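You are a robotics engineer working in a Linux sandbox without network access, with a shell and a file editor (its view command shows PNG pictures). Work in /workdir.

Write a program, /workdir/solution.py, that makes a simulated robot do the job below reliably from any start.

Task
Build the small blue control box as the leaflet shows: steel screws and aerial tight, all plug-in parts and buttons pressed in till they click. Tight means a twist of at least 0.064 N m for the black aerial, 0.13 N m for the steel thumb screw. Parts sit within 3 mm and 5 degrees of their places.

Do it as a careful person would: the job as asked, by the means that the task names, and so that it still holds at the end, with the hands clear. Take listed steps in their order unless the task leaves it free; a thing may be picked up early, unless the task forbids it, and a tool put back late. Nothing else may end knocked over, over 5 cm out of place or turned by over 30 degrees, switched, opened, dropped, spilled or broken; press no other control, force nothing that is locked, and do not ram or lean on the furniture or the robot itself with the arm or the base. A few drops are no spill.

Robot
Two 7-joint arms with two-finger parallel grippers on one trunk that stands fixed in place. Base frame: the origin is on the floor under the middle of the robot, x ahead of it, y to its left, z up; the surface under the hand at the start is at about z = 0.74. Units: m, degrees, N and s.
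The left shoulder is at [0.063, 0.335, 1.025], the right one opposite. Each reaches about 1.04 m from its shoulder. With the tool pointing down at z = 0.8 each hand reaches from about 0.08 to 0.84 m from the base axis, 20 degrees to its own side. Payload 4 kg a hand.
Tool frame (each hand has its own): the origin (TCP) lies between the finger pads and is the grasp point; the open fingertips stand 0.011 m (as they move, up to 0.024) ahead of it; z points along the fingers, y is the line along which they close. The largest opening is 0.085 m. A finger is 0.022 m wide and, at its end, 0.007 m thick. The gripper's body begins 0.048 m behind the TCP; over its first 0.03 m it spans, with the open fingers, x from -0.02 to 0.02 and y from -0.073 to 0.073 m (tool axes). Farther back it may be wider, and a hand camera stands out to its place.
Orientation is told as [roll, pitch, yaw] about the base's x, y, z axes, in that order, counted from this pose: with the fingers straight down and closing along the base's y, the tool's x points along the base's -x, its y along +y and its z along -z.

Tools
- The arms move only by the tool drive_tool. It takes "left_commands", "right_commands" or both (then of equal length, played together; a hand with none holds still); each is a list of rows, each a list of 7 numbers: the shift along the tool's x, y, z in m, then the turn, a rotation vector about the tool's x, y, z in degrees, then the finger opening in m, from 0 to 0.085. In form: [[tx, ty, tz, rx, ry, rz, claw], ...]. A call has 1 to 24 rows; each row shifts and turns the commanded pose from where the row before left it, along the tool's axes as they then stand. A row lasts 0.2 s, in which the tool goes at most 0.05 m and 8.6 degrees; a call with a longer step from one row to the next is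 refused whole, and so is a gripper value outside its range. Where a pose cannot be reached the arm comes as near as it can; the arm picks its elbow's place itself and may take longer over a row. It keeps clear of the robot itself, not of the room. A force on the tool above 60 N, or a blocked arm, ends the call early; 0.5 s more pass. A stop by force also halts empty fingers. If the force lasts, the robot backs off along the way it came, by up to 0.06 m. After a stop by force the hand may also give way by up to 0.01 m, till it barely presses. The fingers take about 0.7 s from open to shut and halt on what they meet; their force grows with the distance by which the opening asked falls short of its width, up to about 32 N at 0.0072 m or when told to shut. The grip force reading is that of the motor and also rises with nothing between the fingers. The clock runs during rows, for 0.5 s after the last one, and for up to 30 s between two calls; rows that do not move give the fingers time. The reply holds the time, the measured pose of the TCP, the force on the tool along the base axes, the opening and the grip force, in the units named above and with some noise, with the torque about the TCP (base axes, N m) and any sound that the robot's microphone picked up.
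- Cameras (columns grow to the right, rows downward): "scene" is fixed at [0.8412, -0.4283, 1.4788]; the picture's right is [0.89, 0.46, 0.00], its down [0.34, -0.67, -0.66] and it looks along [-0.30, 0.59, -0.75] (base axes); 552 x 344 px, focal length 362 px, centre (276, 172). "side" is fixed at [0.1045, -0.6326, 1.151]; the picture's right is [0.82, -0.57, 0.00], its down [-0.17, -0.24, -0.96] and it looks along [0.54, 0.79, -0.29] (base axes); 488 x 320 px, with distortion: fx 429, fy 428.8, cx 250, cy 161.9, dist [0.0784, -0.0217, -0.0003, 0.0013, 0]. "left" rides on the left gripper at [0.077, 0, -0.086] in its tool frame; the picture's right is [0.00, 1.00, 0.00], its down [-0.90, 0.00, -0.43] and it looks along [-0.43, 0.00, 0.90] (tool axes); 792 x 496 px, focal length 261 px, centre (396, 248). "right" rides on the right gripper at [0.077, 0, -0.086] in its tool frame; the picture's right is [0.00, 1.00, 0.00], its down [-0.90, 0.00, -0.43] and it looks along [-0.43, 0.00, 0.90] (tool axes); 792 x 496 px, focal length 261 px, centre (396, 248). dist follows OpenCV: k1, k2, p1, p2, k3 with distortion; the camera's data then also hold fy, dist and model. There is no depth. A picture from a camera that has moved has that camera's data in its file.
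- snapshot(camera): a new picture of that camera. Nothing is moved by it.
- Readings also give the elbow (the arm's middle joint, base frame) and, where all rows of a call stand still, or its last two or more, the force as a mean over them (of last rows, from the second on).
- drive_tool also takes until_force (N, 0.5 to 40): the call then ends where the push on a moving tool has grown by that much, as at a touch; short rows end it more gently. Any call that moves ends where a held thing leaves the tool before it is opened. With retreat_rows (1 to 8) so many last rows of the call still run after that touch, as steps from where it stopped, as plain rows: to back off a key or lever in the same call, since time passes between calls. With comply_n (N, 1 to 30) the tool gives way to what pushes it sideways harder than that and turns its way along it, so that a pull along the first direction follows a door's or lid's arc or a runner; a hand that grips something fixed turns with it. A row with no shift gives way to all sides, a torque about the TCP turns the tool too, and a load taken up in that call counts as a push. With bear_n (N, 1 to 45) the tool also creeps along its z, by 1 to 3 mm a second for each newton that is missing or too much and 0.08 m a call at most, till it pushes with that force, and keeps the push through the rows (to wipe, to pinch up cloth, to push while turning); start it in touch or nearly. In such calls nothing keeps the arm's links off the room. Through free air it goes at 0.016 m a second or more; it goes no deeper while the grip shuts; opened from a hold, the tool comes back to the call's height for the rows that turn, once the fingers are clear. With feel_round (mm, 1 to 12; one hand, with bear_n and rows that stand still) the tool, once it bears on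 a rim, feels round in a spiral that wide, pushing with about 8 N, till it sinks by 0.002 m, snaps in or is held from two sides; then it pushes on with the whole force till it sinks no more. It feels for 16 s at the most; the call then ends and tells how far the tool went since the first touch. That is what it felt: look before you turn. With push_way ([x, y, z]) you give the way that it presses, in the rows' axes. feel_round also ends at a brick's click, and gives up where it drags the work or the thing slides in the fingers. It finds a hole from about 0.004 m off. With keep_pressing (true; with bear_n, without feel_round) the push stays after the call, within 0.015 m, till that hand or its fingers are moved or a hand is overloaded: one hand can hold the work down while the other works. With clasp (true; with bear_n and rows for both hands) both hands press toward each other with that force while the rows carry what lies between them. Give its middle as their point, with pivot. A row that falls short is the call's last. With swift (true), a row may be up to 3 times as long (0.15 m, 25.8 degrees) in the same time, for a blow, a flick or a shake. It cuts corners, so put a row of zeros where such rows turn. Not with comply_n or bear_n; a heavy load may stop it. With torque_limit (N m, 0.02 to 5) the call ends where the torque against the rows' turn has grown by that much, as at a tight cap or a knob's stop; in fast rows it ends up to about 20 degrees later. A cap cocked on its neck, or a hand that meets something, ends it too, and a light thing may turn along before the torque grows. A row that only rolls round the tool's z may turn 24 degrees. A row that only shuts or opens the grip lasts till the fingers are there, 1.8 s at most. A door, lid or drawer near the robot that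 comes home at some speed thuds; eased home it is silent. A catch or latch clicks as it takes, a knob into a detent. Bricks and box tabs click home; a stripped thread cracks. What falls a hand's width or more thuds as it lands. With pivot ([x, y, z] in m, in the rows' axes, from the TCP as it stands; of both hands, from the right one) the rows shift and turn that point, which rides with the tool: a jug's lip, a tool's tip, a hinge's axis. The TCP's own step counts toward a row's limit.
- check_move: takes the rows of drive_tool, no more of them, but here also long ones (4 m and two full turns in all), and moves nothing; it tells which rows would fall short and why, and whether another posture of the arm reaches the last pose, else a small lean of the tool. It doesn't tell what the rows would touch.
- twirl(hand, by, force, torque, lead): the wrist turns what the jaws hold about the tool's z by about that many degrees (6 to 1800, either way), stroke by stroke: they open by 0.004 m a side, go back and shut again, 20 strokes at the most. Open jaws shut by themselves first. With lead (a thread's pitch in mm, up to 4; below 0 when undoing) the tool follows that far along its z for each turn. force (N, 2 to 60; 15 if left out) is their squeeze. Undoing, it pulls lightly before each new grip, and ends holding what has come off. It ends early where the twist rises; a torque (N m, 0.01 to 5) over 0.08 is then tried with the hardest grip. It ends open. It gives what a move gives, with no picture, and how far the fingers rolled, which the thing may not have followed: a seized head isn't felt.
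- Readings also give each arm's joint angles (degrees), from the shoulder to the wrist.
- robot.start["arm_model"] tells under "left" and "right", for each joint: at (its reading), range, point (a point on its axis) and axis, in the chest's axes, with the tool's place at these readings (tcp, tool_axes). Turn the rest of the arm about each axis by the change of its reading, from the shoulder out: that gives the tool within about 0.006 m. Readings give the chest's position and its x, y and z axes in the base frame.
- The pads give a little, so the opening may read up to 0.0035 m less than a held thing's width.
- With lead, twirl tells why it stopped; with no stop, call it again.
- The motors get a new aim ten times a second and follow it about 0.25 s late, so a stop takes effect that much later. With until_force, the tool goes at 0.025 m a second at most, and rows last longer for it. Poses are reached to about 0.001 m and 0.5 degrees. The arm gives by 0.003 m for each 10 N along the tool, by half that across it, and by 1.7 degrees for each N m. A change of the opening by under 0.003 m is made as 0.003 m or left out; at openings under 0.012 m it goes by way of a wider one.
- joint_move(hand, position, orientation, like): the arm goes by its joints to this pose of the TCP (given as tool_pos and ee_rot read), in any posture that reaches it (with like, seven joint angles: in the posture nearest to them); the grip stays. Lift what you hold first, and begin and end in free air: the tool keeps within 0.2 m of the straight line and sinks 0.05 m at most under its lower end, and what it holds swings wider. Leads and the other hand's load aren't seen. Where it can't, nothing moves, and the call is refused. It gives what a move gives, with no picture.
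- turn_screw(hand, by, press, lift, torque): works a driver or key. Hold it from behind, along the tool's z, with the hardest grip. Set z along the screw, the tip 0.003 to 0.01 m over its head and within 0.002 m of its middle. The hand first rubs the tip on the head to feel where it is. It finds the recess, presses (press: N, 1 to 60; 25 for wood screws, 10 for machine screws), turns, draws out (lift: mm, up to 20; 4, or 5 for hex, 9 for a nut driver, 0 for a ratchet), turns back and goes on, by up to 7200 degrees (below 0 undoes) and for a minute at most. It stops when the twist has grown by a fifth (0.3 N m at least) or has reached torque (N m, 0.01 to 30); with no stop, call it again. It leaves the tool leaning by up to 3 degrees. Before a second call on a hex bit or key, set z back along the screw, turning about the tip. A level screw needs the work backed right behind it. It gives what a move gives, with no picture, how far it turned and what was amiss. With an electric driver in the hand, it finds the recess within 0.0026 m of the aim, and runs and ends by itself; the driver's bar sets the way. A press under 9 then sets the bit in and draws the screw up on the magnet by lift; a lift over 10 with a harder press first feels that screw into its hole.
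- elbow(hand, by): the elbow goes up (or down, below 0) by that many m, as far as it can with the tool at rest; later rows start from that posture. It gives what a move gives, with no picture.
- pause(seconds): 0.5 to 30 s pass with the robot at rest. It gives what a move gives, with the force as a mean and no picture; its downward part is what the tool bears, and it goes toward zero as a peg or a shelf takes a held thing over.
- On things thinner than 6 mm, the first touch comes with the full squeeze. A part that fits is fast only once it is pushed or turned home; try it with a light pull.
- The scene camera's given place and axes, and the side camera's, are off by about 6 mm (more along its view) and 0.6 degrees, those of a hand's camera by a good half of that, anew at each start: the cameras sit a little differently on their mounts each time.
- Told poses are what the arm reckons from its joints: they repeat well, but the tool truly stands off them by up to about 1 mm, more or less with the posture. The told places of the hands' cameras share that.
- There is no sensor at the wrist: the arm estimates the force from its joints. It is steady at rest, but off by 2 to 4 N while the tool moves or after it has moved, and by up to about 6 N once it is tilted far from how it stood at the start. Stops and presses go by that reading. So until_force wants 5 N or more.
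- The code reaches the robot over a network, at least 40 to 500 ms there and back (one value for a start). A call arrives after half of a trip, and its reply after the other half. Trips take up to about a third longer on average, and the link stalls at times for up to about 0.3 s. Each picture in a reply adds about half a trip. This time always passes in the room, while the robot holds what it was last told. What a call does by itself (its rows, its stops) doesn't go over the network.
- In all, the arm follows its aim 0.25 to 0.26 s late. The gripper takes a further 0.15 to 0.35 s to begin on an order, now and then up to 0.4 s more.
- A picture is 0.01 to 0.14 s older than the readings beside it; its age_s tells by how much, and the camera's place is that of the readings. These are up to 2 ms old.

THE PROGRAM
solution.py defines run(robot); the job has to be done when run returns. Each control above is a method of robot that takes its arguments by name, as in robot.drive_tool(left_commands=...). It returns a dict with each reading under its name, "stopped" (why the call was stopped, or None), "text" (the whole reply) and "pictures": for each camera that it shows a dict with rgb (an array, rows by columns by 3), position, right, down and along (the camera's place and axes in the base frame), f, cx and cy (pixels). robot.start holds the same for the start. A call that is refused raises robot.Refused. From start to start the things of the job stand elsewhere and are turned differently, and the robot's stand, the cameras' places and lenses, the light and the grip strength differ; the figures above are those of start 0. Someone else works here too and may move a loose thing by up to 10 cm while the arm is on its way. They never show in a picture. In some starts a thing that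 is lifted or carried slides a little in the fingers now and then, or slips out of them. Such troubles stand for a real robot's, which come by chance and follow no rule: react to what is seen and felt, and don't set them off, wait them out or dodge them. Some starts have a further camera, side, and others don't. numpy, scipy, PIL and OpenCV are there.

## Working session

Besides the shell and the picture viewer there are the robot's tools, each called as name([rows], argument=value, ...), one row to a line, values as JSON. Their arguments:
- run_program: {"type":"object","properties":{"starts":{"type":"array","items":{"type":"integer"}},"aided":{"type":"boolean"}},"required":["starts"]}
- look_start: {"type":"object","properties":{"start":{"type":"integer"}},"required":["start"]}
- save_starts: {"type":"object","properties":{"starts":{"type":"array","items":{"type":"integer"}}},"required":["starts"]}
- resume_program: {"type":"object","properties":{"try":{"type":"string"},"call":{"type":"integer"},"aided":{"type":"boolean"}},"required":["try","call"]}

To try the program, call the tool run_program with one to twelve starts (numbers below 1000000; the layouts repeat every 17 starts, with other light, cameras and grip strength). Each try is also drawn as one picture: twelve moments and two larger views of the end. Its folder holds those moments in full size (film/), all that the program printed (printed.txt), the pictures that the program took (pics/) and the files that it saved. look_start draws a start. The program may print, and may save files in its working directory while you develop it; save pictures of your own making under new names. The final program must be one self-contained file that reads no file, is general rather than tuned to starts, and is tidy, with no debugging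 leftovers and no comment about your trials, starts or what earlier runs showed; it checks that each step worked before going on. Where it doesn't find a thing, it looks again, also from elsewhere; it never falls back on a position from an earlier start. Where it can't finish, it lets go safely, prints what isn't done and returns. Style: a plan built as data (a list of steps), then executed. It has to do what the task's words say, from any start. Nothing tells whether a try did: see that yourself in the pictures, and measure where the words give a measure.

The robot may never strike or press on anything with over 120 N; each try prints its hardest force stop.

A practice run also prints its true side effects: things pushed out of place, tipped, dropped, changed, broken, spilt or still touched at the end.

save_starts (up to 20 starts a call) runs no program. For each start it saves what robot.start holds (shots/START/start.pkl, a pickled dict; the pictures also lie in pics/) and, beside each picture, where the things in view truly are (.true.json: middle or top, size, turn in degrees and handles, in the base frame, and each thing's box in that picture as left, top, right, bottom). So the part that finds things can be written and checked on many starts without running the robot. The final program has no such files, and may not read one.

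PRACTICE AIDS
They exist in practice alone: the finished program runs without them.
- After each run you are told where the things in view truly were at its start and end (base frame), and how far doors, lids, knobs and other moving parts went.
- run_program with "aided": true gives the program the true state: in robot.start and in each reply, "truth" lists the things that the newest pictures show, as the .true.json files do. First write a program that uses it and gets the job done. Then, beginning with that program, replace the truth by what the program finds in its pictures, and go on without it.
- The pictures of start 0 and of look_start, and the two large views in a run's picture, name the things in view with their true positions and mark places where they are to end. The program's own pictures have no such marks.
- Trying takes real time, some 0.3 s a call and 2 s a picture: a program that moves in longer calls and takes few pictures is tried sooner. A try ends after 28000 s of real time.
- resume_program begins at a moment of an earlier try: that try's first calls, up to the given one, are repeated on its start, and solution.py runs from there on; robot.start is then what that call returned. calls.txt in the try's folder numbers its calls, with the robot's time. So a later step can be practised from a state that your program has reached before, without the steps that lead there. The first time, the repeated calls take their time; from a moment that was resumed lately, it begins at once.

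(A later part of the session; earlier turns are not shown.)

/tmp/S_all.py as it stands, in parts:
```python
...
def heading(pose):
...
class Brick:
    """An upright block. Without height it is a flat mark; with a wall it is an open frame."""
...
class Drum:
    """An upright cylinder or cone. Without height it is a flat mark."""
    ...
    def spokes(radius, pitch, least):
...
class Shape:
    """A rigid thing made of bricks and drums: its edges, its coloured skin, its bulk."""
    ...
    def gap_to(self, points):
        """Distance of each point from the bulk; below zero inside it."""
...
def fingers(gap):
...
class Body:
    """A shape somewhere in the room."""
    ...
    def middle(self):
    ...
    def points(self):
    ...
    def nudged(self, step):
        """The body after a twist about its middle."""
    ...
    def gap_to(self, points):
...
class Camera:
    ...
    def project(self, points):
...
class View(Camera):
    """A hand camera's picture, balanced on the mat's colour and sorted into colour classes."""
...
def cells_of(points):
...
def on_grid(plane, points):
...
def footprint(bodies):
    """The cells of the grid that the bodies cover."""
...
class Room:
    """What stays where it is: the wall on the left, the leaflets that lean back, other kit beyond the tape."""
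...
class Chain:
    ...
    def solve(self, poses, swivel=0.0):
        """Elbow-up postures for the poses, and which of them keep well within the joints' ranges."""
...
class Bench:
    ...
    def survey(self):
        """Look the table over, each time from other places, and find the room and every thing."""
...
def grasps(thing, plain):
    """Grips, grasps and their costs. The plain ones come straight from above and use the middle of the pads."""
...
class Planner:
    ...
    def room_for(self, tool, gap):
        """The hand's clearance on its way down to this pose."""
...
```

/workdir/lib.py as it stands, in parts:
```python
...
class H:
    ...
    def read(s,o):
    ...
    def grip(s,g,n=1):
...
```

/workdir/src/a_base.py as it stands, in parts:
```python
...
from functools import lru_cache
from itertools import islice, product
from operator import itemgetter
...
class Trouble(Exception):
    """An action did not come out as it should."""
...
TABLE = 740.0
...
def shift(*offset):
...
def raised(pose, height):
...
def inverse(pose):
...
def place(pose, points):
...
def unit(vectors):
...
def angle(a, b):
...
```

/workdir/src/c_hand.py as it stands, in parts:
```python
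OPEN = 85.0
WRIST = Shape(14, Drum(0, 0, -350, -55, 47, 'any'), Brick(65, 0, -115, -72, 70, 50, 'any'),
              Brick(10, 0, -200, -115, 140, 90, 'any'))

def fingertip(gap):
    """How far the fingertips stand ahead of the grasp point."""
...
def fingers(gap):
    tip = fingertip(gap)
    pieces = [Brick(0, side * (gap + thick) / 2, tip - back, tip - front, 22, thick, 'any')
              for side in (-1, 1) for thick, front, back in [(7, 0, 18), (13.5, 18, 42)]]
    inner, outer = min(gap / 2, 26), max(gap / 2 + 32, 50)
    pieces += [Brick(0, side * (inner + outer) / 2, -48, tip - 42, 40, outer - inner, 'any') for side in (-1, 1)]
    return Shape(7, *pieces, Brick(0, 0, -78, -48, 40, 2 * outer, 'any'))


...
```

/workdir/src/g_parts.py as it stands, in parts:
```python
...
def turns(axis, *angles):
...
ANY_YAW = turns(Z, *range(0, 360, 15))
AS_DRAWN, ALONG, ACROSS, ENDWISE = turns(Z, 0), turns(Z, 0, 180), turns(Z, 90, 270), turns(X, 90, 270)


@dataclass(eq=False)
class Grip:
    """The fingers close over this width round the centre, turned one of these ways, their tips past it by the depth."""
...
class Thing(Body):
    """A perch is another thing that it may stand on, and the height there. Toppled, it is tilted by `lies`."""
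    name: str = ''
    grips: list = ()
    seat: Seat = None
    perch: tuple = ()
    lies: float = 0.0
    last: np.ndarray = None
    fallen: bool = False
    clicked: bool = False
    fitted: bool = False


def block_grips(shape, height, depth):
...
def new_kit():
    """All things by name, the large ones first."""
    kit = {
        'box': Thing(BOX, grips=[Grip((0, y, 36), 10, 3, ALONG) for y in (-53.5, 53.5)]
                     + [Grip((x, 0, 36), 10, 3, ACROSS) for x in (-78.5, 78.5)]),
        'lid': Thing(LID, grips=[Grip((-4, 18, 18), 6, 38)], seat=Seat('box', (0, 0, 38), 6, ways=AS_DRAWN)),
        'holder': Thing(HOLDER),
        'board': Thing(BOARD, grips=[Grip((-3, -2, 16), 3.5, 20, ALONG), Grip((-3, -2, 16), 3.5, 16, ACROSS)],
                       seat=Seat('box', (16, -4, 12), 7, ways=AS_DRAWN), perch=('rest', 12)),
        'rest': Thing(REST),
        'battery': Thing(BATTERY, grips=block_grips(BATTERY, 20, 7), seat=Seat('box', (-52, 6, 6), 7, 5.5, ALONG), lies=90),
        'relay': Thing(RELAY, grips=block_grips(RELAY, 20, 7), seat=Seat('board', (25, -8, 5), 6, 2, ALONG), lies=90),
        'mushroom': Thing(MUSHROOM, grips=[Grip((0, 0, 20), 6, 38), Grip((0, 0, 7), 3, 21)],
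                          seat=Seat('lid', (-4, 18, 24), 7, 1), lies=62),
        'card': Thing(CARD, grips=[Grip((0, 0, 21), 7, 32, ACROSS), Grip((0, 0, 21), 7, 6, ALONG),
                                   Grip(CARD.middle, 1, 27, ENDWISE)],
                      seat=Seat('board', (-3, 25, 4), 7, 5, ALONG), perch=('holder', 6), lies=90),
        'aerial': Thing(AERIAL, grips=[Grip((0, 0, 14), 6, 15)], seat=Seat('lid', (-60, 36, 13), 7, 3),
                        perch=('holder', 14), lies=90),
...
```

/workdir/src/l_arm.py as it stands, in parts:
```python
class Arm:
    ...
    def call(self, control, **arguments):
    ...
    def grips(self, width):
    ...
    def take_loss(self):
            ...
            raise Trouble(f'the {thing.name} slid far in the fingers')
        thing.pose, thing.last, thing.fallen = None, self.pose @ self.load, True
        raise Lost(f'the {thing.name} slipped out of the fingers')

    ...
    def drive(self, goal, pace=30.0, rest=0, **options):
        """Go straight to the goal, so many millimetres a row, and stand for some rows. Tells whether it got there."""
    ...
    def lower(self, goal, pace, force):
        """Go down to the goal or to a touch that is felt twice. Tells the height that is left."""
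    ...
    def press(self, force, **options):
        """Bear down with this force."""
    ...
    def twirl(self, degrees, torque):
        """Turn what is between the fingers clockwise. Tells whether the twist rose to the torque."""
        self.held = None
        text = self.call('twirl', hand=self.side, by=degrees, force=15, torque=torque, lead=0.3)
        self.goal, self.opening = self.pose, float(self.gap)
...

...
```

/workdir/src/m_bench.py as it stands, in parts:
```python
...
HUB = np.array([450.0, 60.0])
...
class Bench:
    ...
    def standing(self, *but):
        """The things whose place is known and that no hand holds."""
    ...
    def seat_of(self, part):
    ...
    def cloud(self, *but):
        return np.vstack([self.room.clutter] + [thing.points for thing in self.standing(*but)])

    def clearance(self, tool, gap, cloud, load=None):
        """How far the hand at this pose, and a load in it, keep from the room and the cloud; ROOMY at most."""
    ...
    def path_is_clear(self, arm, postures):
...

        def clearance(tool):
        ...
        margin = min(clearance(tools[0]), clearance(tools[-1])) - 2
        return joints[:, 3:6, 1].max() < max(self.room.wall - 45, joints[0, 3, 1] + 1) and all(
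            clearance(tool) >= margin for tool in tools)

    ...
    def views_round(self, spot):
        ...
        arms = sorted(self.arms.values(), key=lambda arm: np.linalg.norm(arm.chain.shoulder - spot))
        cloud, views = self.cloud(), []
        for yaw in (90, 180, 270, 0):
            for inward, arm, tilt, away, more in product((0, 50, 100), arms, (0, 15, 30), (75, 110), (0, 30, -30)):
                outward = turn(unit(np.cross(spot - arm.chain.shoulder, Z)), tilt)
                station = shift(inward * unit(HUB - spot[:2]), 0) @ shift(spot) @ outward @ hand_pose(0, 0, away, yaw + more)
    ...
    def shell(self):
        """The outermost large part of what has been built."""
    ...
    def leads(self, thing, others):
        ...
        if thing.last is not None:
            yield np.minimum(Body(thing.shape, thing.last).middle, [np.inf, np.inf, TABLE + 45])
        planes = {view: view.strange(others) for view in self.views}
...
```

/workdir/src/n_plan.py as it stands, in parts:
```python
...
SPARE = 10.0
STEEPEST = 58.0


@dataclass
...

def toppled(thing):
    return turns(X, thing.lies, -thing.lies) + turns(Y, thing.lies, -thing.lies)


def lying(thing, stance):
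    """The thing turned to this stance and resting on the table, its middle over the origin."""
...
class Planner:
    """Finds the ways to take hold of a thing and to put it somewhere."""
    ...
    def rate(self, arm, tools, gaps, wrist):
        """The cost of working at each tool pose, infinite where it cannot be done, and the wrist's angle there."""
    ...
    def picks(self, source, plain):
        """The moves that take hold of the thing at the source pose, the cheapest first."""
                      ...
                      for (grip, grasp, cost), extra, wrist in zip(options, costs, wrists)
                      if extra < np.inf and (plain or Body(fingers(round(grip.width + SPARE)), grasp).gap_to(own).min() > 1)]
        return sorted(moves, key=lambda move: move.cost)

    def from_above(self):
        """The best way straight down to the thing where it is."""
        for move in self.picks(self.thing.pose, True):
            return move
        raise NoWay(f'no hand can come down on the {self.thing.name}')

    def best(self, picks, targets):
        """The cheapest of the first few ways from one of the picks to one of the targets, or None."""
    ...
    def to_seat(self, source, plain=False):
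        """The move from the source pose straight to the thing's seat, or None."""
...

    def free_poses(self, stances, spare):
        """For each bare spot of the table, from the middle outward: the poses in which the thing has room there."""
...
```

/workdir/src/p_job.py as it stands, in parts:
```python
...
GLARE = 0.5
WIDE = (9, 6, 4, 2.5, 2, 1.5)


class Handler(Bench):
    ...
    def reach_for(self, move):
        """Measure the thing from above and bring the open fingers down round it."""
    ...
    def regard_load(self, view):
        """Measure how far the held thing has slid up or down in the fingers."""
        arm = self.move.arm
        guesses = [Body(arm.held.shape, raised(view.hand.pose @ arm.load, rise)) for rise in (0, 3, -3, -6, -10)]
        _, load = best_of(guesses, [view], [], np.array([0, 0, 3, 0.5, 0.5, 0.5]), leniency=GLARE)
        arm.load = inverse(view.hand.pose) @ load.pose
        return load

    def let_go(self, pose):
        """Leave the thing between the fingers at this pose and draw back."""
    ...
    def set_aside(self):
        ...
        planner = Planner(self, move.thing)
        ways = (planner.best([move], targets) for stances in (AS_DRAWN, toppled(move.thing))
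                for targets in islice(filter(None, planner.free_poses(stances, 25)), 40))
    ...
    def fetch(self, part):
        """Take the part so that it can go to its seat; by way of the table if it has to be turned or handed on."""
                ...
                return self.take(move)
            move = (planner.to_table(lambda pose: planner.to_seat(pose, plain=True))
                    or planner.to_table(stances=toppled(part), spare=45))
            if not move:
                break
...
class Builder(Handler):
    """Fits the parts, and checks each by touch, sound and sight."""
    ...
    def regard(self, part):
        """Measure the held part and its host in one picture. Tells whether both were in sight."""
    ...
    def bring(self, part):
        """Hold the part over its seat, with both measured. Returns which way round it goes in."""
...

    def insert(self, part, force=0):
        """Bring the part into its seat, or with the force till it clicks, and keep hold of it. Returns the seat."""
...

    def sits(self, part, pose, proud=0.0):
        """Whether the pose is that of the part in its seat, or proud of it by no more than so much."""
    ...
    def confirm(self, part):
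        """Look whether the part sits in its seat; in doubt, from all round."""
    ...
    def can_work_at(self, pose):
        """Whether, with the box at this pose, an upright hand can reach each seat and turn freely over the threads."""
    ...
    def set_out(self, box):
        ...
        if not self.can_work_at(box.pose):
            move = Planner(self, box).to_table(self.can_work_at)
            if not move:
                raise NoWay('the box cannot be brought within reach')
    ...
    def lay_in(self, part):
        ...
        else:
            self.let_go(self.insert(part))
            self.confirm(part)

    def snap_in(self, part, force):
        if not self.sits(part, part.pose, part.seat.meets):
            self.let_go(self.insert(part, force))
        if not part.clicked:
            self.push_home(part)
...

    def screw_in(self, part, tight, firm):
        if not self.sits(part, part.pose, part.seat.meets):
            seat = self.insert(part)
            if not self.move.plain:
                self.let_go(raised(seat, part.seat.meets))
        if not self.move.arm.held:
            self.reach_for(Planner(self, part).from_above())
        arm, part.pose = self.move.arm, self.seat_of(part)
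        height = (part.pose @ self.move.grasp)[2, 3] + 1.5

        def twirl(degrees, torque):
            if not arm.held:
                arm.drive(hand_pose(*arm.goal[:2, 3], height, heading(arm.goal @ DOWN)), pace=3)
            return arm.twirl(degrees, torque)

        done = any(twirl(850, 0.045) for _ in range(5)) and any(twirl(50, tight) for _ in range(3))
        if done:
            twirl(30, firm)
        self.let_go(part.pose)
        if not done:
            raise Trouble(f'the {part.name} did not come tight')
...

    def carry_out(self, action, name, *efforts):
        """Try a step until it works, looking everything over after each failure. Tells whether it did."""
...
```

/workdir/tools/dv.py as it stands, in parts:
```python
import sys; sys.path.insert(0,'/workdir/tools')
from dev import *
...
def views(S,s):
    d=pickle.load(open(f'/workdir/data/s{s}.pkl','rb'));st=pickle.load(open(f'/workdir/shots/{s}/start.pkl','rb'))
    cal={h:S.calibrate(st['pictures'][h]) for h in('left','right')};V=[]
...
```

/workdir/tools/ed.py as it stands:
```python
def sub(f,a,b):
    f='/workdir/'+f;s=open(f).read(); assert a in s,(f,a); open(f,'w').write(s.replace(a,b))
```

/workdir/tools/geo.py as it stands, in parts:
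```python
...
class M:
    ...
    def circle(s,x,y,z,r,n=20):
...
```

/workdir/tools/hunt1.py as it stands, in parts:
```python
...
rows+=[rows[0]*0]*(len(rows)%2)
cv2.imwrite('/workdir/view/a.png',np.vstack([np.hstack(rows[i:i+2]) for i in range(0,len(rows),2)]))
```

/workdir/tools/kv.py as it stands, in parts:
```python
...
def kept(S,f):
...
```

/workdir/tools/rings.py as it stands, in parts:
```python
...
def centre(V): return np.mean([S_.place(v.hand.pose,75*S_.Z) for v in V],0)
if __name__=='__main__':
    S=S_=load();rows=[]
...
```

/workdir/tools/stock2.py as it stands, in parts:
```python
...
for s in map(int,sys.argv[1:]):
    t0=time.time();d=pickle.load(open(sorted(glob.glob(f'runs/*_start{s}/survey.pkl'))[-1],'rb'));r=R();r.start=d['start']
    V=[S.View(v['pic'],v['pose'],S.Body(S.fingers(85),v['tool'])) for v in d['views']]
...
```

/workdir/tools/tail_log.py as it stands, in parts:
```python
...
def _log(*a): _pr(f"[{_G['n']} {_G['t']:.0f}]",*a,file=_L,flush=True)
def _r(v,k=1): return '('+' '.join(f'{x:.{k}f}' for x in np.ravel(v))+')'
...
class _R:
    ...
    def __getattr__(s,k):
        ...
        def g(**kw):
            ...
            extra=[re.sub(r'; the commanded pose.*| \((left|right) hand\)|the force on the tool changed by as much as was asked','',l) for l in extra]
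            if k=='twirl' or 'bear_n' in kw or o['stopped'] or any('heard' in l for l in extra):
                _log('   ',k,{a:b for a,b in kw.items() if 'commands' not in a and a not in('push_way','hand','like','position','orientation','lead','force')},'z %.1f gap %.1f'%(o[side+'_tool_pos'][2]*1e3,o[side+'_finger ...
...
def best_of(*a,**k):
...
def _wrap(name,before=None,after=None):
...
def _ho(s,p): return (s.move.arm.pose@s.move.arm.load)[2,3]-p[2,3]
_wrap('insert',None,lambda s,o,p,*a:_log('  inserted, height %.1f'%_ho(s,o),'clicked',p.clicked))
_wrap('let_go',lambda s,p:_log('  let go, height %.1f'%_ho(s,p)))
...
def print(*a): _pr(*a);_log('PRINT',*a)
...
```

```bash
cd /workdir; cat > /tmp/e2.py <<'E'
import sys,re; sys.path.insert(0,'/workdir/tools')
from ed import sub
P='src/p_job.py';N='src/n_plan.py';M='src/m_bench.py';G='src/g_parts.py';A='src/l_arm.py'
# parts
s=open('/workdir/'+G).read();s=re.sub(r', lies=\d+','',s);s=s.replace("    lies: float = 0.0\n","").replace(" Toppled, it is tilted by `lies`."," `last` is where it was known to be.")
s=s.replace("AS_DRAWN, ALONG, ACROSS, ENDWISE = turns(Z, 0), turns(Z, 0, 180), turns(Z, 90, 270), turns(X, 90, 270)\n","AS_DRAWN, ALONG, ACROSS, ENDWISE = turns(Z, 0), turns(Z, 0, 180), turns(Z, 90, 270), turns(X, 90, 270)\nTOPPLED = turns(X, 90, 270) + turns(Y, 90, 270)\n")
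open('/workdir/'+G,'w').write(s)
sub(N,'''def toppled(thing):
    return turns(X, thing.lies, -thing.lies) + turns(Y, thing.lies, -thing.lies)


''','')
sub(P,"toppled(move.thing)","TOPPLED");sub(P,"toppled(part)","TOPPLED")
sub(N,"if extra < np.inf and (plain or Body(fingers(round(grip.width + SPARE)), grasp).gap_to(own).min() > 1)]","if extra < np.inf and Body(fingers(round(grip.width + SPARE)), grasp).gap_to(own).min() > 1]")
sub(N,'''    def from_above(self):
        """The best way straight down to the thing where it is."""
        for move in self.picks(self.thing.pose, True):
            return move
        raise NoWay''','''    def from_above(self, roll=0):
        """The best way straight down to the thing where it is, with room to roll on clockwise by so much."""
        moves = []
        for move in self.picks(self.thing.pose, True):
            tools = self.thing.pose @ move.grasp @ np.array(turns(Z, *range(0, roll + 1, 15)))
            moves.append((self.rate(move.arm, tools, [move.opening] * len(tools), 0)[0].max(), move))
        cost, move = min(moves, key=first, default=(np.inf, None))
        if cost < np.inf:
            return move
        raise NoWay''')
s=open('/workdir/'+N).read();i=s.index('    def free_poses(')
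s=s[:i]+'''    def free_poses(self, stances, spare, centre):
        """The bare spots of the table, from the centre outward, each with the poses in which the thing has room there."""
        taken = footprint(self.bench.standing(self.thing)) | ~self.bench.room.ours
        taken[cells_of(self.bench.room.clutter)] = True
        elbow_room = CELL * ndimage.distance_transform_edt(np.pad(~taken, 1))[1:-1, 1:-1]
        poses = np.array([yaw @ lying(self.thing, stance) for yaw in ANY_YAW[::len(stances)] for stance in stances])
        outlines = np.array([place(pose, self.thing.shape.edge_points) for pose in poses])
        spots = GRID[::3, ::3, :2][elbow_room[::3, ::3] > spare]
        for spot in spots[np.argsort(np.linalg.norm(spots - centre, axis=1))]:
            yield spot, shift(spot, 0) @ poses[on_grid(elbow_room, outlines[..., :2] + spot).min(1) > spare]

    def onto_table(self, picks, stances, spare, centre=HUB, suits=lambda pose: True):
        """A move from one of the picks to a free spot that suits, or None."""
        tried = []
        for spot, poses in self.free_poses(stances, spare, centre) if picks else ():
            targets = list(filter(suits, poses)) if all(np.linalg.norm(spot - other) > 50 for other in tried) else []
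            if targets:
                move = self.best(picks, targets)
                if move or len(tried) == 6:
                    return move
                tried.append(spot)
        return None

    def to_table(self, *where, **options):
        """A move that takes the thing from where it is to a free spot, or None."""
        moves = (self.onto_table(self.picks(self.thing.pose, plain), *where, **options) for plain in (True, False))
        return next(filter(None, moves), None)
'''
s=s.replace("STEEPEST = 58.0\n","STEEPEST = 58.0\nSTROKE = 120\n")
open('/workdir/'+N,'w').write(s)
sub(P,'''        ways = (planner.best([move], targets) for stances in (AS_DRAWN, TOPPLED)
                for targets in islice(filter(None, planner.free_poses(stances, 25)), 40))
        self.put(next(filter(None, ways), replace(move, target=move.thing.pose)).target)
''','''        way = planner.onto_table([move], AS_DRAWN, 25) or planner.onto_table([move], TOPPLED, 45)
        self.put(way.target if way else move.thing.pose)
''')
sub(P,'''            move = (planner.to_table(lambda pose: planner.to_seat(pose, plain=True))
                    or planner.to_table(stances=TOPPLED, spare=45))
''','''            move = (planner.to_table(AS_DRAWN, 20, suits=lambda pose: planner.to_seat(pose, plain=True))
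                    or planner.to_table(TOPPLED, 45))
''')
sub(P,"            move = Planner(self, box).to_table(self.can_work_at)\n","            move = Planner(self, box).to_table(AS_DRAWN, 14, box.middle[:2], lambda pose: self.can_work_at(shift(8 * X) @ pose))\n")
sub('src/a_base.py','from itertools import islice, product','from itertools import product')
# load
sub(P,'''        """Measure how far the held thing has slid up or down in the fingers."""
        arm = self.move.arm
        guesses = [Body(arm.held.shape, raised(view.hand.pose @ arm.load, rise)) for rise in (0, 3, -3, -6, -10)]
        _, load = best_of(guesses, [view], [], np.array([0, 0, 3, 0.5, 0.5, 0.5]), leniency=GLARE)
        arm.load = inverse(view.hand.pose) @ load.pose
        return load
''','''        """Measure how far the held thing has slid down in the fingers."""
        arm = self.move.arm
        pose = view.hand.pose @ arm.load
        guesses = [Body(arm.held.shape, raised(pose, -slide)) for slide in (0, 3, 6, 10)]
        _, load = best_of(guesses, [view], [], np.r_[3 * Z, 0, 0, 0], leniency=GLARE)
        if load.pose[2, 3] < pose[2, 3] - 1.2:
            arm.load = inverse(view.hand.pose) @ load.pose
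        return load
''')
s=open('/workdir/'+P).read();i=s.index('    def insert(');j=s.index('    def sits(')
s=s[:i]+'''    def try_seat(self, part, way, nudge, force):
        """Lower the part into its seat, nudged aside, and press with the force. Tells how high it stays."""
        arm, rim = self.move.arm, part.seat.rim
        arm.drive(raised(self.seat_of(part) @ way, rim + 8) @ inverse(arm.load), pace=8)
        self.regard(part)
        tool = shift(nudge) @ self.seat_of(part) @ way @ inverse(arm.load)
        arm.drive(raised(tool, rim + 4), pace=4, rest=1)
        arm.clicked = False
        arm.lower(raised(tool, -1.5), pace=1, force=6)
        if force and not arm.clicked:
            arm.press(force)
        part.clicked = bool(force) and arm.clicked
        return arm.pose[2, 3] - tool[2, 3]

    def insert(self, part, force=0):
        """Leave the part in its seat, with a force till it clicks. If it stays high, where it sinks deepest."""
        way, heights = self.bring(part), []
        for nudge in NUDGES:
            heights.append(self.try_seat(part, way, nudge, force))
            entered = heights[-1] < (part.seat.rim + part.seat.meets) / 2
            if part.clicked or entered and not (force and len(heights) < 3):
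                break
        else:
            self.try_seat(part, way, NUDGES[np.argmin(heights)], force)
        self.let_go(raised(self.seat_of(part) @ way, 0 if part.clicked else part.seat.meets))

'''+s[j:]
s=s.replace("WIDE = (9, 6, 4, 2.5, 2, 1.5)\n","WIDE = (9, 6, 4, 2.5, 2, 1.5)\nNUDGES = [0 * X, 0 * X, *1.3 * Drum.spokes(0, 1, 6)[[0, 3, 1, 4, 2, 5]]]\n")
s=s.replace("            self.let_go(self.insert(part))\n","            self.insert(part)\n").replace("            self.let_go(self.insert(part, force))\n","            self.insert(part, force)\n")
i=s.index('    def screw_in(');j=s.index('    def carry_out(')
s=s[:i]+'''    def screw_in(self, part, tight, firm):
        if not self.sits(part, part.pose, part.seat.meets):
            self.insert(part)
        self.reach_for(Planner(self, part).from_above(STROKE))
        arm, start, part.pose = self.move.arm, part.pose @ self.move.grasp, self.seat_of(part)
        start[2, 3] = (part.pose @ self.move.grasp)[2, 3] + 1.5

        def stroke(degrees, torque):
            arm.drive(start, pace=3)
            return arm.twirl(degrees, torque)

        done = any(stroke(STROKE, 0.045) for _ in range(30)) and any(stroke(50, tight) for _ in range(3))
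        if done:
            stroke(30, firm)
        self.let_go(part.pose)
        if not done:
            raise Trouble(f'the {part.name} did not come tight')
        self.confirm(part)

'''+s[j:]
open('/workdir/'+P,'w').write(s)
# bench
sub(M,'''        return np.vstack([self.room.clutter] + [thing.points for thing in self.standing(*but)])
''','''        """Points of all that stands about; a missing thing may still be where it was."""
        missing = [Body(thing.shape, thing.last) for thing in self.kit.values() if thing.pose is None and thing.last is not None]
        return np.vstack([self.room.clutter] + [body.points for body in self.standing(*but) + missing])
''')
sub(M,"        return joints[:, 3:6, 1].max() < max(self.room.wall - 45, joints[0, 3, 1] + 1) and all(\n            clearance(tool) >= margin for tool in tools)","        leftmost = np.max(joints[:, 3:6, 1] + [65, 45, 45], 1)\n        return leftmost.max() < max(self.room.wall, leftmost[0] + 1) and all(clearance(tool) >= margin for tool in tools)")
sub(M,"        cloud, views = self.cloud(), []\n","        cloud, views = self.cloud(), []\n        under = np.vstack([self.shell.points] * self.shell.fitted + [np.r_[spot[:2], TABLE + 35]])\n        spot = np.r_[spot[:2], under[np.linalg.norm(under[:, :2] - spot[:2], axis=1) < 30, 2].max() + 10]\n")
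sub(M,"            yield np.minimum(Body(thing.shape, thing.last).middle, [np.inf, np.inf, TABLE + 45])","            yield Body(thing.shape, thing.last).middle")
sub(A,'''        thing.pose, thing.last, thing.fallen = None, self.pose @ self.load, True
''','''        body = Body(thing.shape, self.pose @ self.load)
        thing.pose, thing.last, thing.fallen = None, raised(body.pose, TABLE - body.points[:, 2].min()), True
''')
sub(A,"        self.held = None\n        text = self.call('twirl'","        text = self.call('twirl'")
sub('tools/tail_log.py',"_wrap('insert',None,lambda s,o,p,*a:_log('  inserted, height %.1f'%_ho(s,o),'clicked',p.clicked))","_wrap('insert');_wrap('try_seat',None,lambda s,o,p,w,n,f:_log('  tried',_r(n[:2]),'height %.1f'%o,'clicked',p.clicked))")
sub('tools/tail_log.py',"            if k=='twirl' or 'bear_n'","            if k=='twirl': extra=[l for l in extra if l not in('fingers rolled: 120.0','strokes: 1')];_G['el']=o[side+'_elbow'][1]\n            if k=='twirl' and extra: extra.append('elbow %.0f'%(1e3*_G['el']))\n            if k=='twirl' and extra or 'bear_n'")
E
python3 /tmp/e2.py; python3 tools/build.py tools/tail_log.py
for s in 20 22 24; do cp runs/028_start$s/bench1.pkl data/bench$s.pkl; done
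python3 - <<'E'
import sys; sys.path.insert(0,'/workdir/tools')
from dv import *
S=load()
for s in (13,18,23,25):
    rd,p=pickle.load(open(f'data/bench{s}.pkl','rb'));rd['ours']=~rd['beyond']&(S.GRID[...,1]>rd['wall']-45-700);pickle.dump((rd,p),open(f'data/bench{s}.pkl','wb'));print(s,list(rd),[n for n in p if p[n] is None])
E
cat > tools/dry.py <<'E'
"""offline plan check from surveyed layouts: needs data/bench*.pkl"""
import sys; sys.path.insert(0,'/workdir/tools')
from dv import *
S=load()
class R: pass
def bench(s):
    r=R();r.start=pickle.load(open(f'/workdir/shots/{s}/start.pkl','rb'));b=S.Builder(r)
    rd,poses=pickle.load(open(f'/workdir/data/bench{s}.pkl','rb'));b.room=S.Room.__new__(S.Room);b.room.__dict__=rd
    for n,p in poses.items(): b.kit[n].pose=p
    b.log=[]
    def desc(m): return f"{m.arm.side[0]}{m.thing.grips.index(m.grip)}" + (f"/{S.angle((m.thing.pose@m.grasp)[:3,2],-S.Z):.0f}>{S.angle((m.target@m.grasp)[:3,2],-S.Z):.0f}" if not m.plain else '')+f"c{m.cost:.0f}"
    def take(m): b.move=m;b.log.append(m.thing.name[:4]+':'+desc(m))
    def put(t):
        p=b.move.thing;p.pose=t;tilt=S.angle(t[:3,2],S.Z);b.log.append(f'put{t[:2,3].round()}t{tilt:.0f}')
        if p.shape is S.MUSHROOM and abs(tilt-90)<5:
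            q=p.nudged(np.r_[0,0,0,28*S.unit(np.cross(t[:3,2],S.Z))]);p.pose=S.raised(q.pose,S.TABLE-q.points[:,2].min())
    b.take,b.put=take,put;b.hunt=b.measure=b.look_from=lambda *a:None
    return b
def step(b,st):
    p=b.kit[st[1]]
    try:
        if p.name=='box': return b.set_out(p)
        b.fetch(p);p.pose=b.move.target
        if st[0] is S.Builder.screw_in: m=S.Planner(b,p).from_above(S.STROKE);b.log.append('turn-'+m.arm.side[0])
    except S.Trouble as e:
        b.log.append(f'FAIL({e})')
        if p.seat: p.pose=b.seat_of(p)
    p.fitted=True
if __name__=='__main__':
  for s in map(int,sys.argv[1:]):
    t0=time.time();b=bench(s);b0=b.kit['box'].middle[:2].round()
    for st in S.PLAN: step(b,st)
    print(s,b0,' '.join(b.log),f'{time.time()-t0:.0f}s',flush=True)
E
(python3 tools/dry.py 17 18 19 20 21 22 23 24 25 > /tmp/d1.txt 2>&1 &) ; python3 tools/dry.py 26 27 28 29 13 31 32 33; sleep 20; cat /tmp/d1.txt
```

```text
1848 lines
13 ['mat', 'beyond', 'wall', 'to_leaflet', 'clutter', 'ours'] []
18 ['mat', 'beyond', 'wall', 'to_leaflet', 'clutter', 'ours'] ['battery']
23 ['mat', 'beyond', 'wall', 'to_leaflet', 'clutter', 'ours'] []
25 ['mat', 'beyond', 'wall', 'to_leaflet', 'clutter', 'ours'] []
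26 [566.  75.] boar:r0/10>10c7 rela:l0c4 card:l0c5 batt:l0c8 lid:r0c5 firs:l0c4 turn-l seco:l0c4 turn-l tile:l0c6 gree:l0c7 whit:l0c4 blac:r0c4 mush:r0c3 aeri:l0c4 turn-l 8s
27 [579.  74.] boar:l0c7 rela:l0c5 card:l0c5 batt:l0c8 lid:r0c4 firs:l0c14 turn-l seco:l0c3 turn-l tile:l0c8 gree:l0c4 whit:l0c5 blac:l0c4 mush:r0c3 aeri:l0c4 turn-l 6s
28 [571.  70.] boar:l0c5 rela:r0c4 card:l0c5 FAIL(no hand can bring the battery to its seat) lid:r0c5 firs:l0c5 turn-l seco:l0c3 turn-l tile:r0c7 gree:r0c4 whit:l0c4 blac:l0/10>10c5 mush:l0c2 aeri:l0c4 turn-l 13s
29 [636.  88.] boar:l1c8 rela:l0c4 card:l0c6 batt:l0c8 lid:r0c4 firs:l0c4 turn-l seco:l0c10 turn-l tile:l0c5 gree:l0c4 whit:r0/10>10c5 blac:l0c4 mush:l0c3 aeri:l0/10>10c5 turn-l 16s
13 [636.  57.] box:l0c5 put[632.  60.]t0 boar:l0c6 rela:l0c6 card:l0c5 batt:l0c8 lid:r0c5 firs:l0/10>10c6 turn-l seco:l0c4 turn-l tile:l0c7 gree:r0c4 whit:l0c4 blac:l0c5 mush:l0c2 aeri:l0c4 turn-l 13s
31 [643. 198.] boar:l0c2 rela:l0c5 card:l0c6 batt:l0c10 lid:l0/20>20c7 firs:l0/10>10c5 turn-l seco:l0c3 turn-l tile:l0c7 gree:l0c4 whit:l0c4 blac:l0c4 mush:l0c3 aeri:l0c4 turn-l 20s
32 [711.  99.] box:l0c5 put[668.  84.]t0 boar:l0c4 rela:l0c4 card:l0c4 batt:l0c9 lid:l0/30>30c14 firs:l0c4 turn-l seco:l0c7 turn-r tile:l0/20>20c17 gree:l0c4 whit:l0c4 blac:l0c5 mush:l0c3 aeri:l0/10>10c5 turn-l 28s
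33 [604.  69.] boar:r0c4 rela:l0c4 card:l0c5 batt:l0c9 lid:r0c5 firs:l0/10>10c4 turn-r seco:r0c5 turn-l tile:l0c6 gree:l0c5 whit:l0c4 blac:r0c4 mush:r0c3 aeri:l0c4 turn-l 13s
17 [599.  59.] boar:l0c5 rela:r0c4 card:l0c5 batt:l0c8 lid:r0c4 firs:l0c6 turn-r seco:l0c3 turn-l tile:l0/10>10c9 gree:r0c4 whit:r0c5 blac:l0c4 mush:l0c3 aeri:l0c4 turn-l 7s
18 [606.  62.] boar:l0c4 rela:r0c5 card:l0c4 FAIL(the battery is not to be seen) lid:l0c5 firs:l0c6 turn-r seco:l0/10>10c4 turn-l tile:l0c11 gree:l0c5 whit:r0c4 blac:r0c4 mush:l0c3 aeri:l0c4 turn-l 14s
19 [674. 164.] boar:l0c4 rela:l0c5 card:l0c5 batt:l0/10>10c10 lid:l0/10>10c5 firs:l0c4 turn-l seco:l0c6 turn-l tile:l0c8 gree:l0c4 whit:l0/10>10c5 blac:r0/10>10c5 mush:l0c3 aeri:l0c4 turn-l 18s
20 [684.  19.] box:l0c5 put[656.  12.]t0 boar:r0c4 rela:l0c4 card:l0c5 batt:l0c9 lid:r0c5 firs:r0c4 turn-r seco:l0c6 turn-l tile:r0c7 gree:l0c4 whit:r0c4 blac:l0c7 mush:r0/10>10c4 aeri:l0c4 turn-l 34s
21 [738. 146.] box:l1c6 put[476. 120.]t0 boar:l0c5 rela:l0c6 card:l0/10>10c6 batt:l0c9 lid:r0/20>20c9 firs:l0c4 turn-l seco:l0c4 turn-r tile:l0c8 gree:r0c4 whit:l0c4 blac:l0c4 mush:r0c2 aeri:l0/10>10c5 turn-l 27s
22 [676.  19.] box:l0c4 put[656.  12.]t0 boar:r0c4 rela:l0c4 card:l0c5 batt:l0c9 lid:r0c5 firs:l0/10>10c5 turn-r seco:l0c3 turn-l tile:l0/20>20c10 gree:l0c4 whit:l0c5 blac:r0c4 mush:r0/10>10c5 aeri:l0/10>10c5 turn-l 28s
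23 [402.  56.] boar:l0c4 rela:l0c4 card:l0c4 batt:l0c8 lid:r0c6 firs:l0c3 turn-r seco:l0c3 turn-l tile:l0c7 gree:r0c4 whit:r0c4 blac:r0c4 mush:r0c3 aeri:l0c4 turn-l 4s
```

```bash
cd /workdir; cat /tmp/d1.txt | tail -2; cat > /tmp/t2.py <<'E'
import sys; sys.path.insert(0,'/workdir/tools')
from dry import *
b=bench(28)
for st in S.PLAN[:4]: step(b,st)
p=b.kit['battery'];print(p.middle,S.heading(p.pose),b.kit['holder'].middle,S.heading(b.kit['holder'].pose),b.kit['aerial'].middle,b.room.wall)
pl=S.Planner(b,p);arm=b.arms['left']
for g,gr,c in S.grasps(p,False):
    t=p.pose@gr
    if abs(c-2*p.grips.index(g))>1e-6 or S.angle(t[:3,2],-S.Z)>58 or abs(t[2,1])>.6: continue
    q,ok=arm.chain.solve([t,S.raised(t,80)])
    if ok.any():
        bodies=[S.Body(S.fingers(round(g.width+10)),t),S.Body(S.WRIST,t)]
        print(p.grips.index(g),t[:3,2],ok,'room %.1f'%pl.room_for(t,g.width+10),[round(b.room.gap_to(x.points).min()) for x in bodies],[round(x.gap_to(pl.cloud).min()) for x in bodies])
E
python3 /tmp/t2.py; ls runs/021_start28; python3 tools/mont.py 2>&1 | tail -1; cat tools/mont.py | head -5
```

```text
23 [402.  56.] boar:l0c4 rela:l0c4 card:l0c4 batt:l0c8 lid:r0c6 firs:l0c3 turn-r seco:l0c3 turn-l tile:l0c7 gree:r0c4 whit:r0c4 blac:r0c4 mush:r0c3 aeri:l0c4 turn-l 4s
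24 [697.  53.] box:l1c6 put[656.  48.]t0 boar:l0c5 rela:l0c5 card:l0c4 batt:r0c8 lid:r0c6 firs:l0c5 turn-l seco:r0c4 turn-r tile:l0c7 gree:l0c4 whit:l0c5 blac:l0c4 mush:l0c3 aeri:l0c4 turn-l 15s
[866.78 296.47 754.1 ] -94.7084165792313 [725.9  240.52 747.  ] -89.23668841254374 [748.35 185.7  791.5 ] 441.0
1 [ 0.76 -0.06 -0.64] [False  True] room -1.0 [-6, 24] [50, -9]
1 [ 0.64 -0.05 -0.77] [ True False] room -6.0 [-6, 19] [61, 10]
1 [ 0.34 -0.03 -0.94] [ True  True] room -6.0 [-6, 4] [77, 68]
1 [ 0.5  -0.04 -0.87] [ True  True] room -6.0 [-6, 11] [70, 53]
1 [ 0.64 -0.05 -0.77] [ True  True] room -6.0 [-6, 19] [61, 39]
1 [ 0.76 -0.06 -0.64] [ True  True] room -6.0 [-6, 26] [50, 26]
calls.txt
film
film.png
pics
printed.txt
solution.py
survey.pkl
IndexError: list index out of range
import sys,pickle,numpy as np,cv2
# usage: mont.py out cols scale x0,y0,x1,y1 files...
out,cols,sc=sys.argv[1],int(sys.argv[2]),float(sys.argv[3]); x0,y0,x1,y1=map(int,sys.argv[4].split(','))
import os
ims=[]
```

View /workdir/shots/28/pics/000_scene.png

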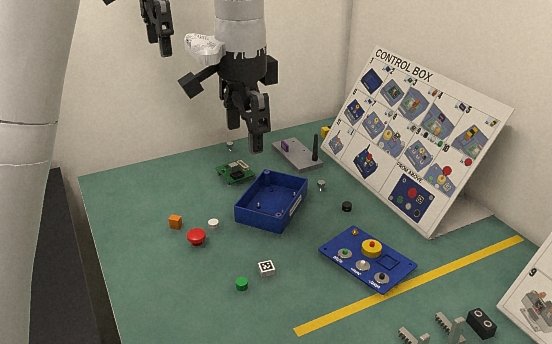

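```bash
cd /workdir; cat > /tmp/t3.py <<'E'
import sys; sys.path.insert(0,'/workdir/tools')
from dry import *
s=int(sys.argv[1]);b=bench(s)
d=pickle.load(open(sorted(glob.glob(f'runs/*_start{s}/survey.pkl'))[-1],'rb'))
V=[S.View(v['pic'],v['pose'],S.Body(S.fingers(85),v['tool'])) for v in d['views']]
ims=[]
for k in (3,4):
    v=V[k];im=np.ascontiguousarray(d['views'][k]['pic']['rgb'][:,:,::-1])
    m=b.room.to_leaflet==0;e=m&~S.ndimage.binary_erosion(m)
    for u in v.project(S.GRID[e]): cv2.circle(im,(int(u[0]),int(u[1])),1,(0,0,255),-1)
    for x in range(700,1001,50):
        for y in range(0,451,50):
            u=v.project(np.array([x,y,740.]));cv2.circle(im,(int(u[0]),int(u[1])),2,(255,0,0),-1)
            if y==300 or x==800: cv2.putText(im,f'{x},{y}',(int(u[0]),int(u[1])),0,.3,(0,0,0))
    ims.append(im)
cv2.imwrite('view/a.png',np.hstack(ims))
E
python3 /tmp/t3.py 28
```

```text
(no output)
```

View /workdir/view/a.png

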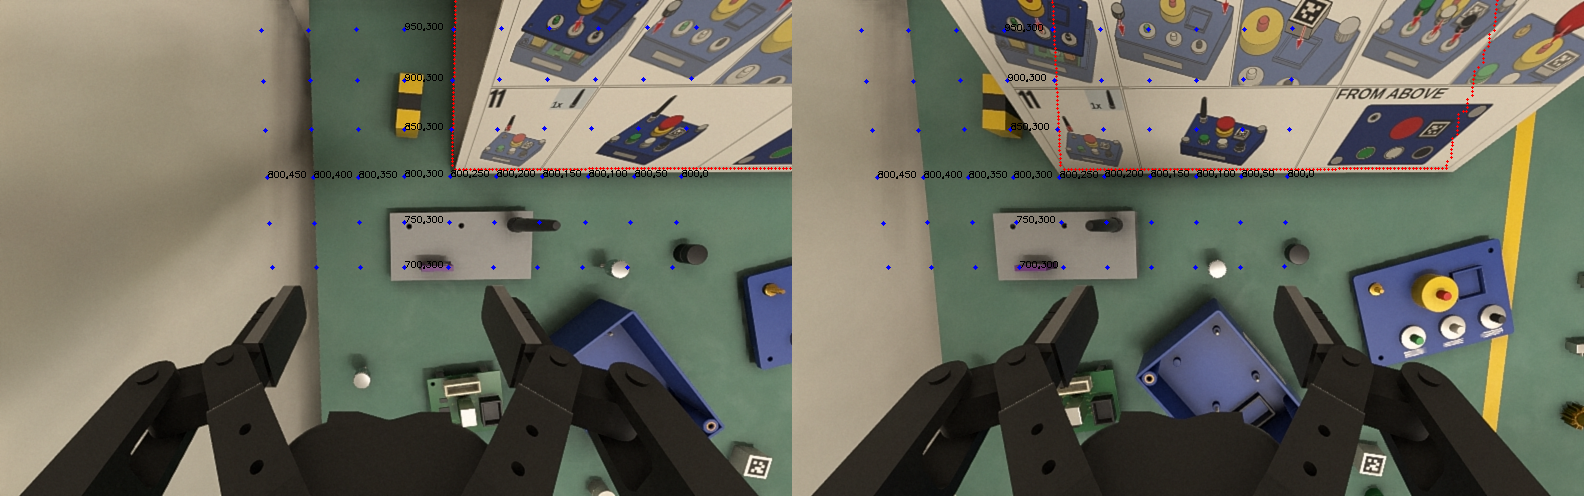

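```bash
cd /workdir; cat > /tmp/t4.py <<'E'
import sys; sys.path.insert(0,'/workdir/tools')
from kv import *
S=load();ims=[]
for f in ['runs/028_start24/v*_board.pkl','runs/028_start24/v*_box.pkl']:
  for g in sorted(glob.glob(f)):
    d=pickle.load(open(g,'rb'))
    if d['held'] and d['held'][0][0] in('relay','battery') :
        d,v,kit=kept(S,g);im=np.ascontiguousarray((255*(v.rgb/255)**.6).astype(np.uint8)[:,:,::-1]);print(g,d['gap'])
        for u in v.project(S.place(v.hand.pose,v.hand.shape.edge_points)):
            if abs(u).max()<2000: cv2.circle(im,(int(u[0]),int(u[1])),2,(0,0,255),-1)
        ims.append(im);break
cv2.imwrite('view/a.png',np.hstack(ims))
E
python3 /tmp/t4.py; python3 tools/dry.py 25 | cut -c1-300
```

```text
runs/028_start24/v149_board.pkl 22
runs/028_start24/v197_box.pkl 50
25 [661.  60.] box:l0c5 put[656.  60.]t0 boar:l1c8 rela:l0c6 card:l0c4 batt:l0c8 lid:r0c7 firs:l0c3 turn-l seco:r0c4 turn-r tile:l0c9 gree:r0/10>10c4 whit:l0c4 blac:l0c4 mush:l0c3 aeri:l0c4 turn-l 20s
```

View /workdir/view/a.png

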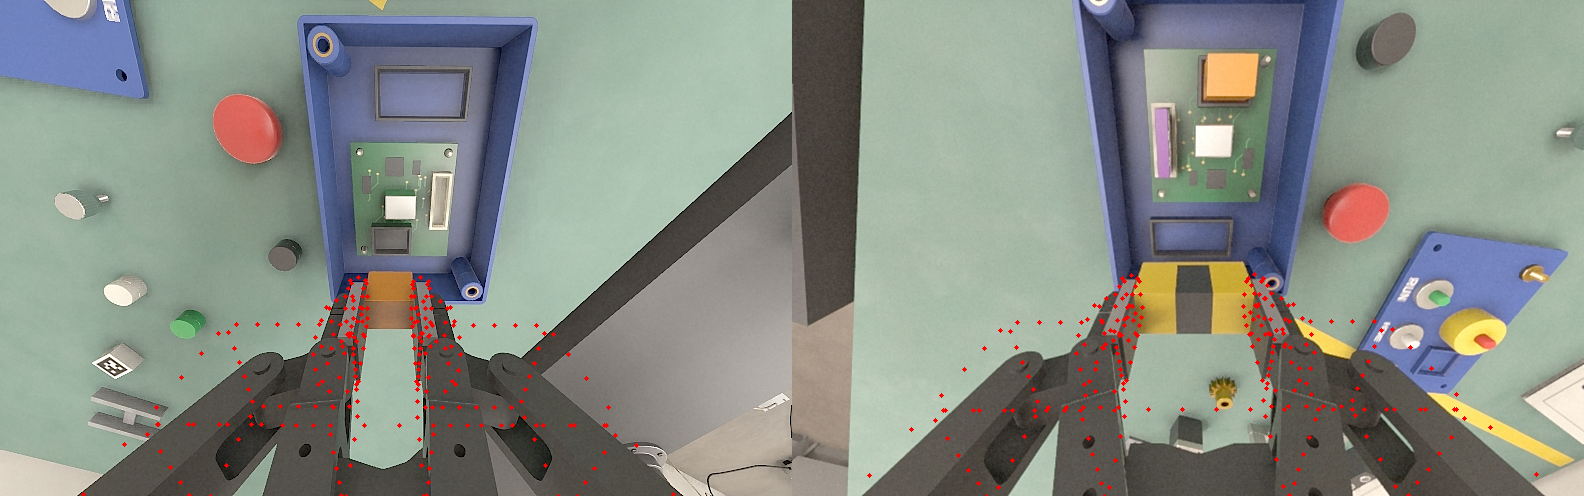

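```bash
cd /workdir; cat > /tmp/e3.py <<'E'
import sys,re; sys.path.insert(0,'/workdir/tools')
from ed import sub
H='src/c_hand.py'
s=open('/workdir/'+H).read();i=s.index("    tip = fingertip(gap)\n");j=s.index('@dataclass(eq=False)')
s=s[:i]+'''    tip, pad, knuckle = fingertip(gap), gap / 2, 63 + 11 * np.sqrt(gap / OPEN)
    flare = np.interp([0.12, 0.5], [0, 1], [pad + 32, knuckle])
    links = [(tip, tip - 18, pad, pad + 7, 22), (tip - 18, tip - 39, pad, pad + 13.5, 22),
             (tip - 39, -48, min(pad, 26), pad + 15, 40), (tip - 44, tip - 56, pad, flare[0], 26),
             (tip - 56, tip - 72, pad, flare[1], 26), (tip - 72, -97, 30, knuckle, 26)]
    pieces = [Brick(0, side * (inner + outer) / 2, back, front, breadth, outer - inner, 'any')
              for side in (-1, 1) for front, back, inner, outer, breadth in links]
    return Shape(7, *pieces, Brick(0, 0, -78, -48, 40, 90, 'any'))


'''+s[j:]
s=s.replace("WRIST = Shape(14, Drum(0, 0, -350, -55, 47, 'any'), Brick(65, 0, -115, -72, 70, 50, 'any'),\n              Brick(10,","WRIST = Shape(14, Drum(0, 0, -350, -130, 47, 'any'), Drum(0, 0, -130, -76, 40, 'any'),\n              Brick(65, 0, -115, -72, 70, 50, 'any'), Brick(10,")
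open('/workdir/'+H,'w').write(s)
sub('src/g_parts.py',"""        'battery': Thing(BATTERY, grips=block_grips(BATTERY, 20, 7), seat=""","""        'battery': Thing(BATTERY, grips=block_grips(BATTERY, 20, 7) + [Grip((0, y, 20), 7, 22, ACROSS) for y in (-16, 16)],
                         seat=""")
E
python3 /tmp/e3.py; python3 /tmp/t4.py; python3 /tmp/t2.py | tail -12; python3 tools/dry.py 28
```

```text
runs/028_start24/v149_board.pkl 22
runs/028_start24/v197_box.pkl 50
3 [ 0.76 -0.06 -0.64] [False  True] room -1.0 [5, 59] [40, -9]
3 [ 0.64 -0.05 -0.77] [ True  True] room 1.6 [2, 52] [49, 10]
3 [ 0.34 -0.03 -0.94] [ True  True] room -2.6 [-3, 11] [64, 80]
3 [ 0.5  -0.04 -0.87] [ True  True] room -1.2 [-1, 14] [57, 67]
3 [ 0.64 -0.05 -0.77] [ True  True] room 1.6 [2, 30] [49, 51]
3 [ 0.76 -0.06 -0.64] [ True  True] room 4.8 [5, 44] [40, 35]
4 [ 0.76 -0.06 -0.64] [False  True] room -1.0 [-6, 32] [54, -10]
4 [ 0.64 -0.05 -0.77] [ True False] room -6.0 [-6, 26] [63, 10]
4 [ 0.34 -0.03 -0.94] [ True  True] room -6.0 [-6, -1] [92, 83]
4 [ 0.5  -0.04 -0.87] [ True  True] room -6.0 [-6, 11] [76, 74]
4 [ 0.64 -0.05 -0.77] [ True  True] room -6.0 [-6, 11] [63, 60]
4 [ 0.76 -0.06 -0.64] [ True  True] room -6.0 [-6, 23] [54, 43]
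28 [571.  70.] boar:l0c5 rela:r0c4 card:l0c5 batt:l3/20>20c22 put[452. 108.]t0 batt:r0c8 lid:r0c5 firs:l0c5 turn-l seco:l0c3 turn-l tile:r0c7 gree:r0c4 whit:l0c4 blac:l0/10>10c5 mush:l0c2 aeri:l0c4 turn-l 16s
```

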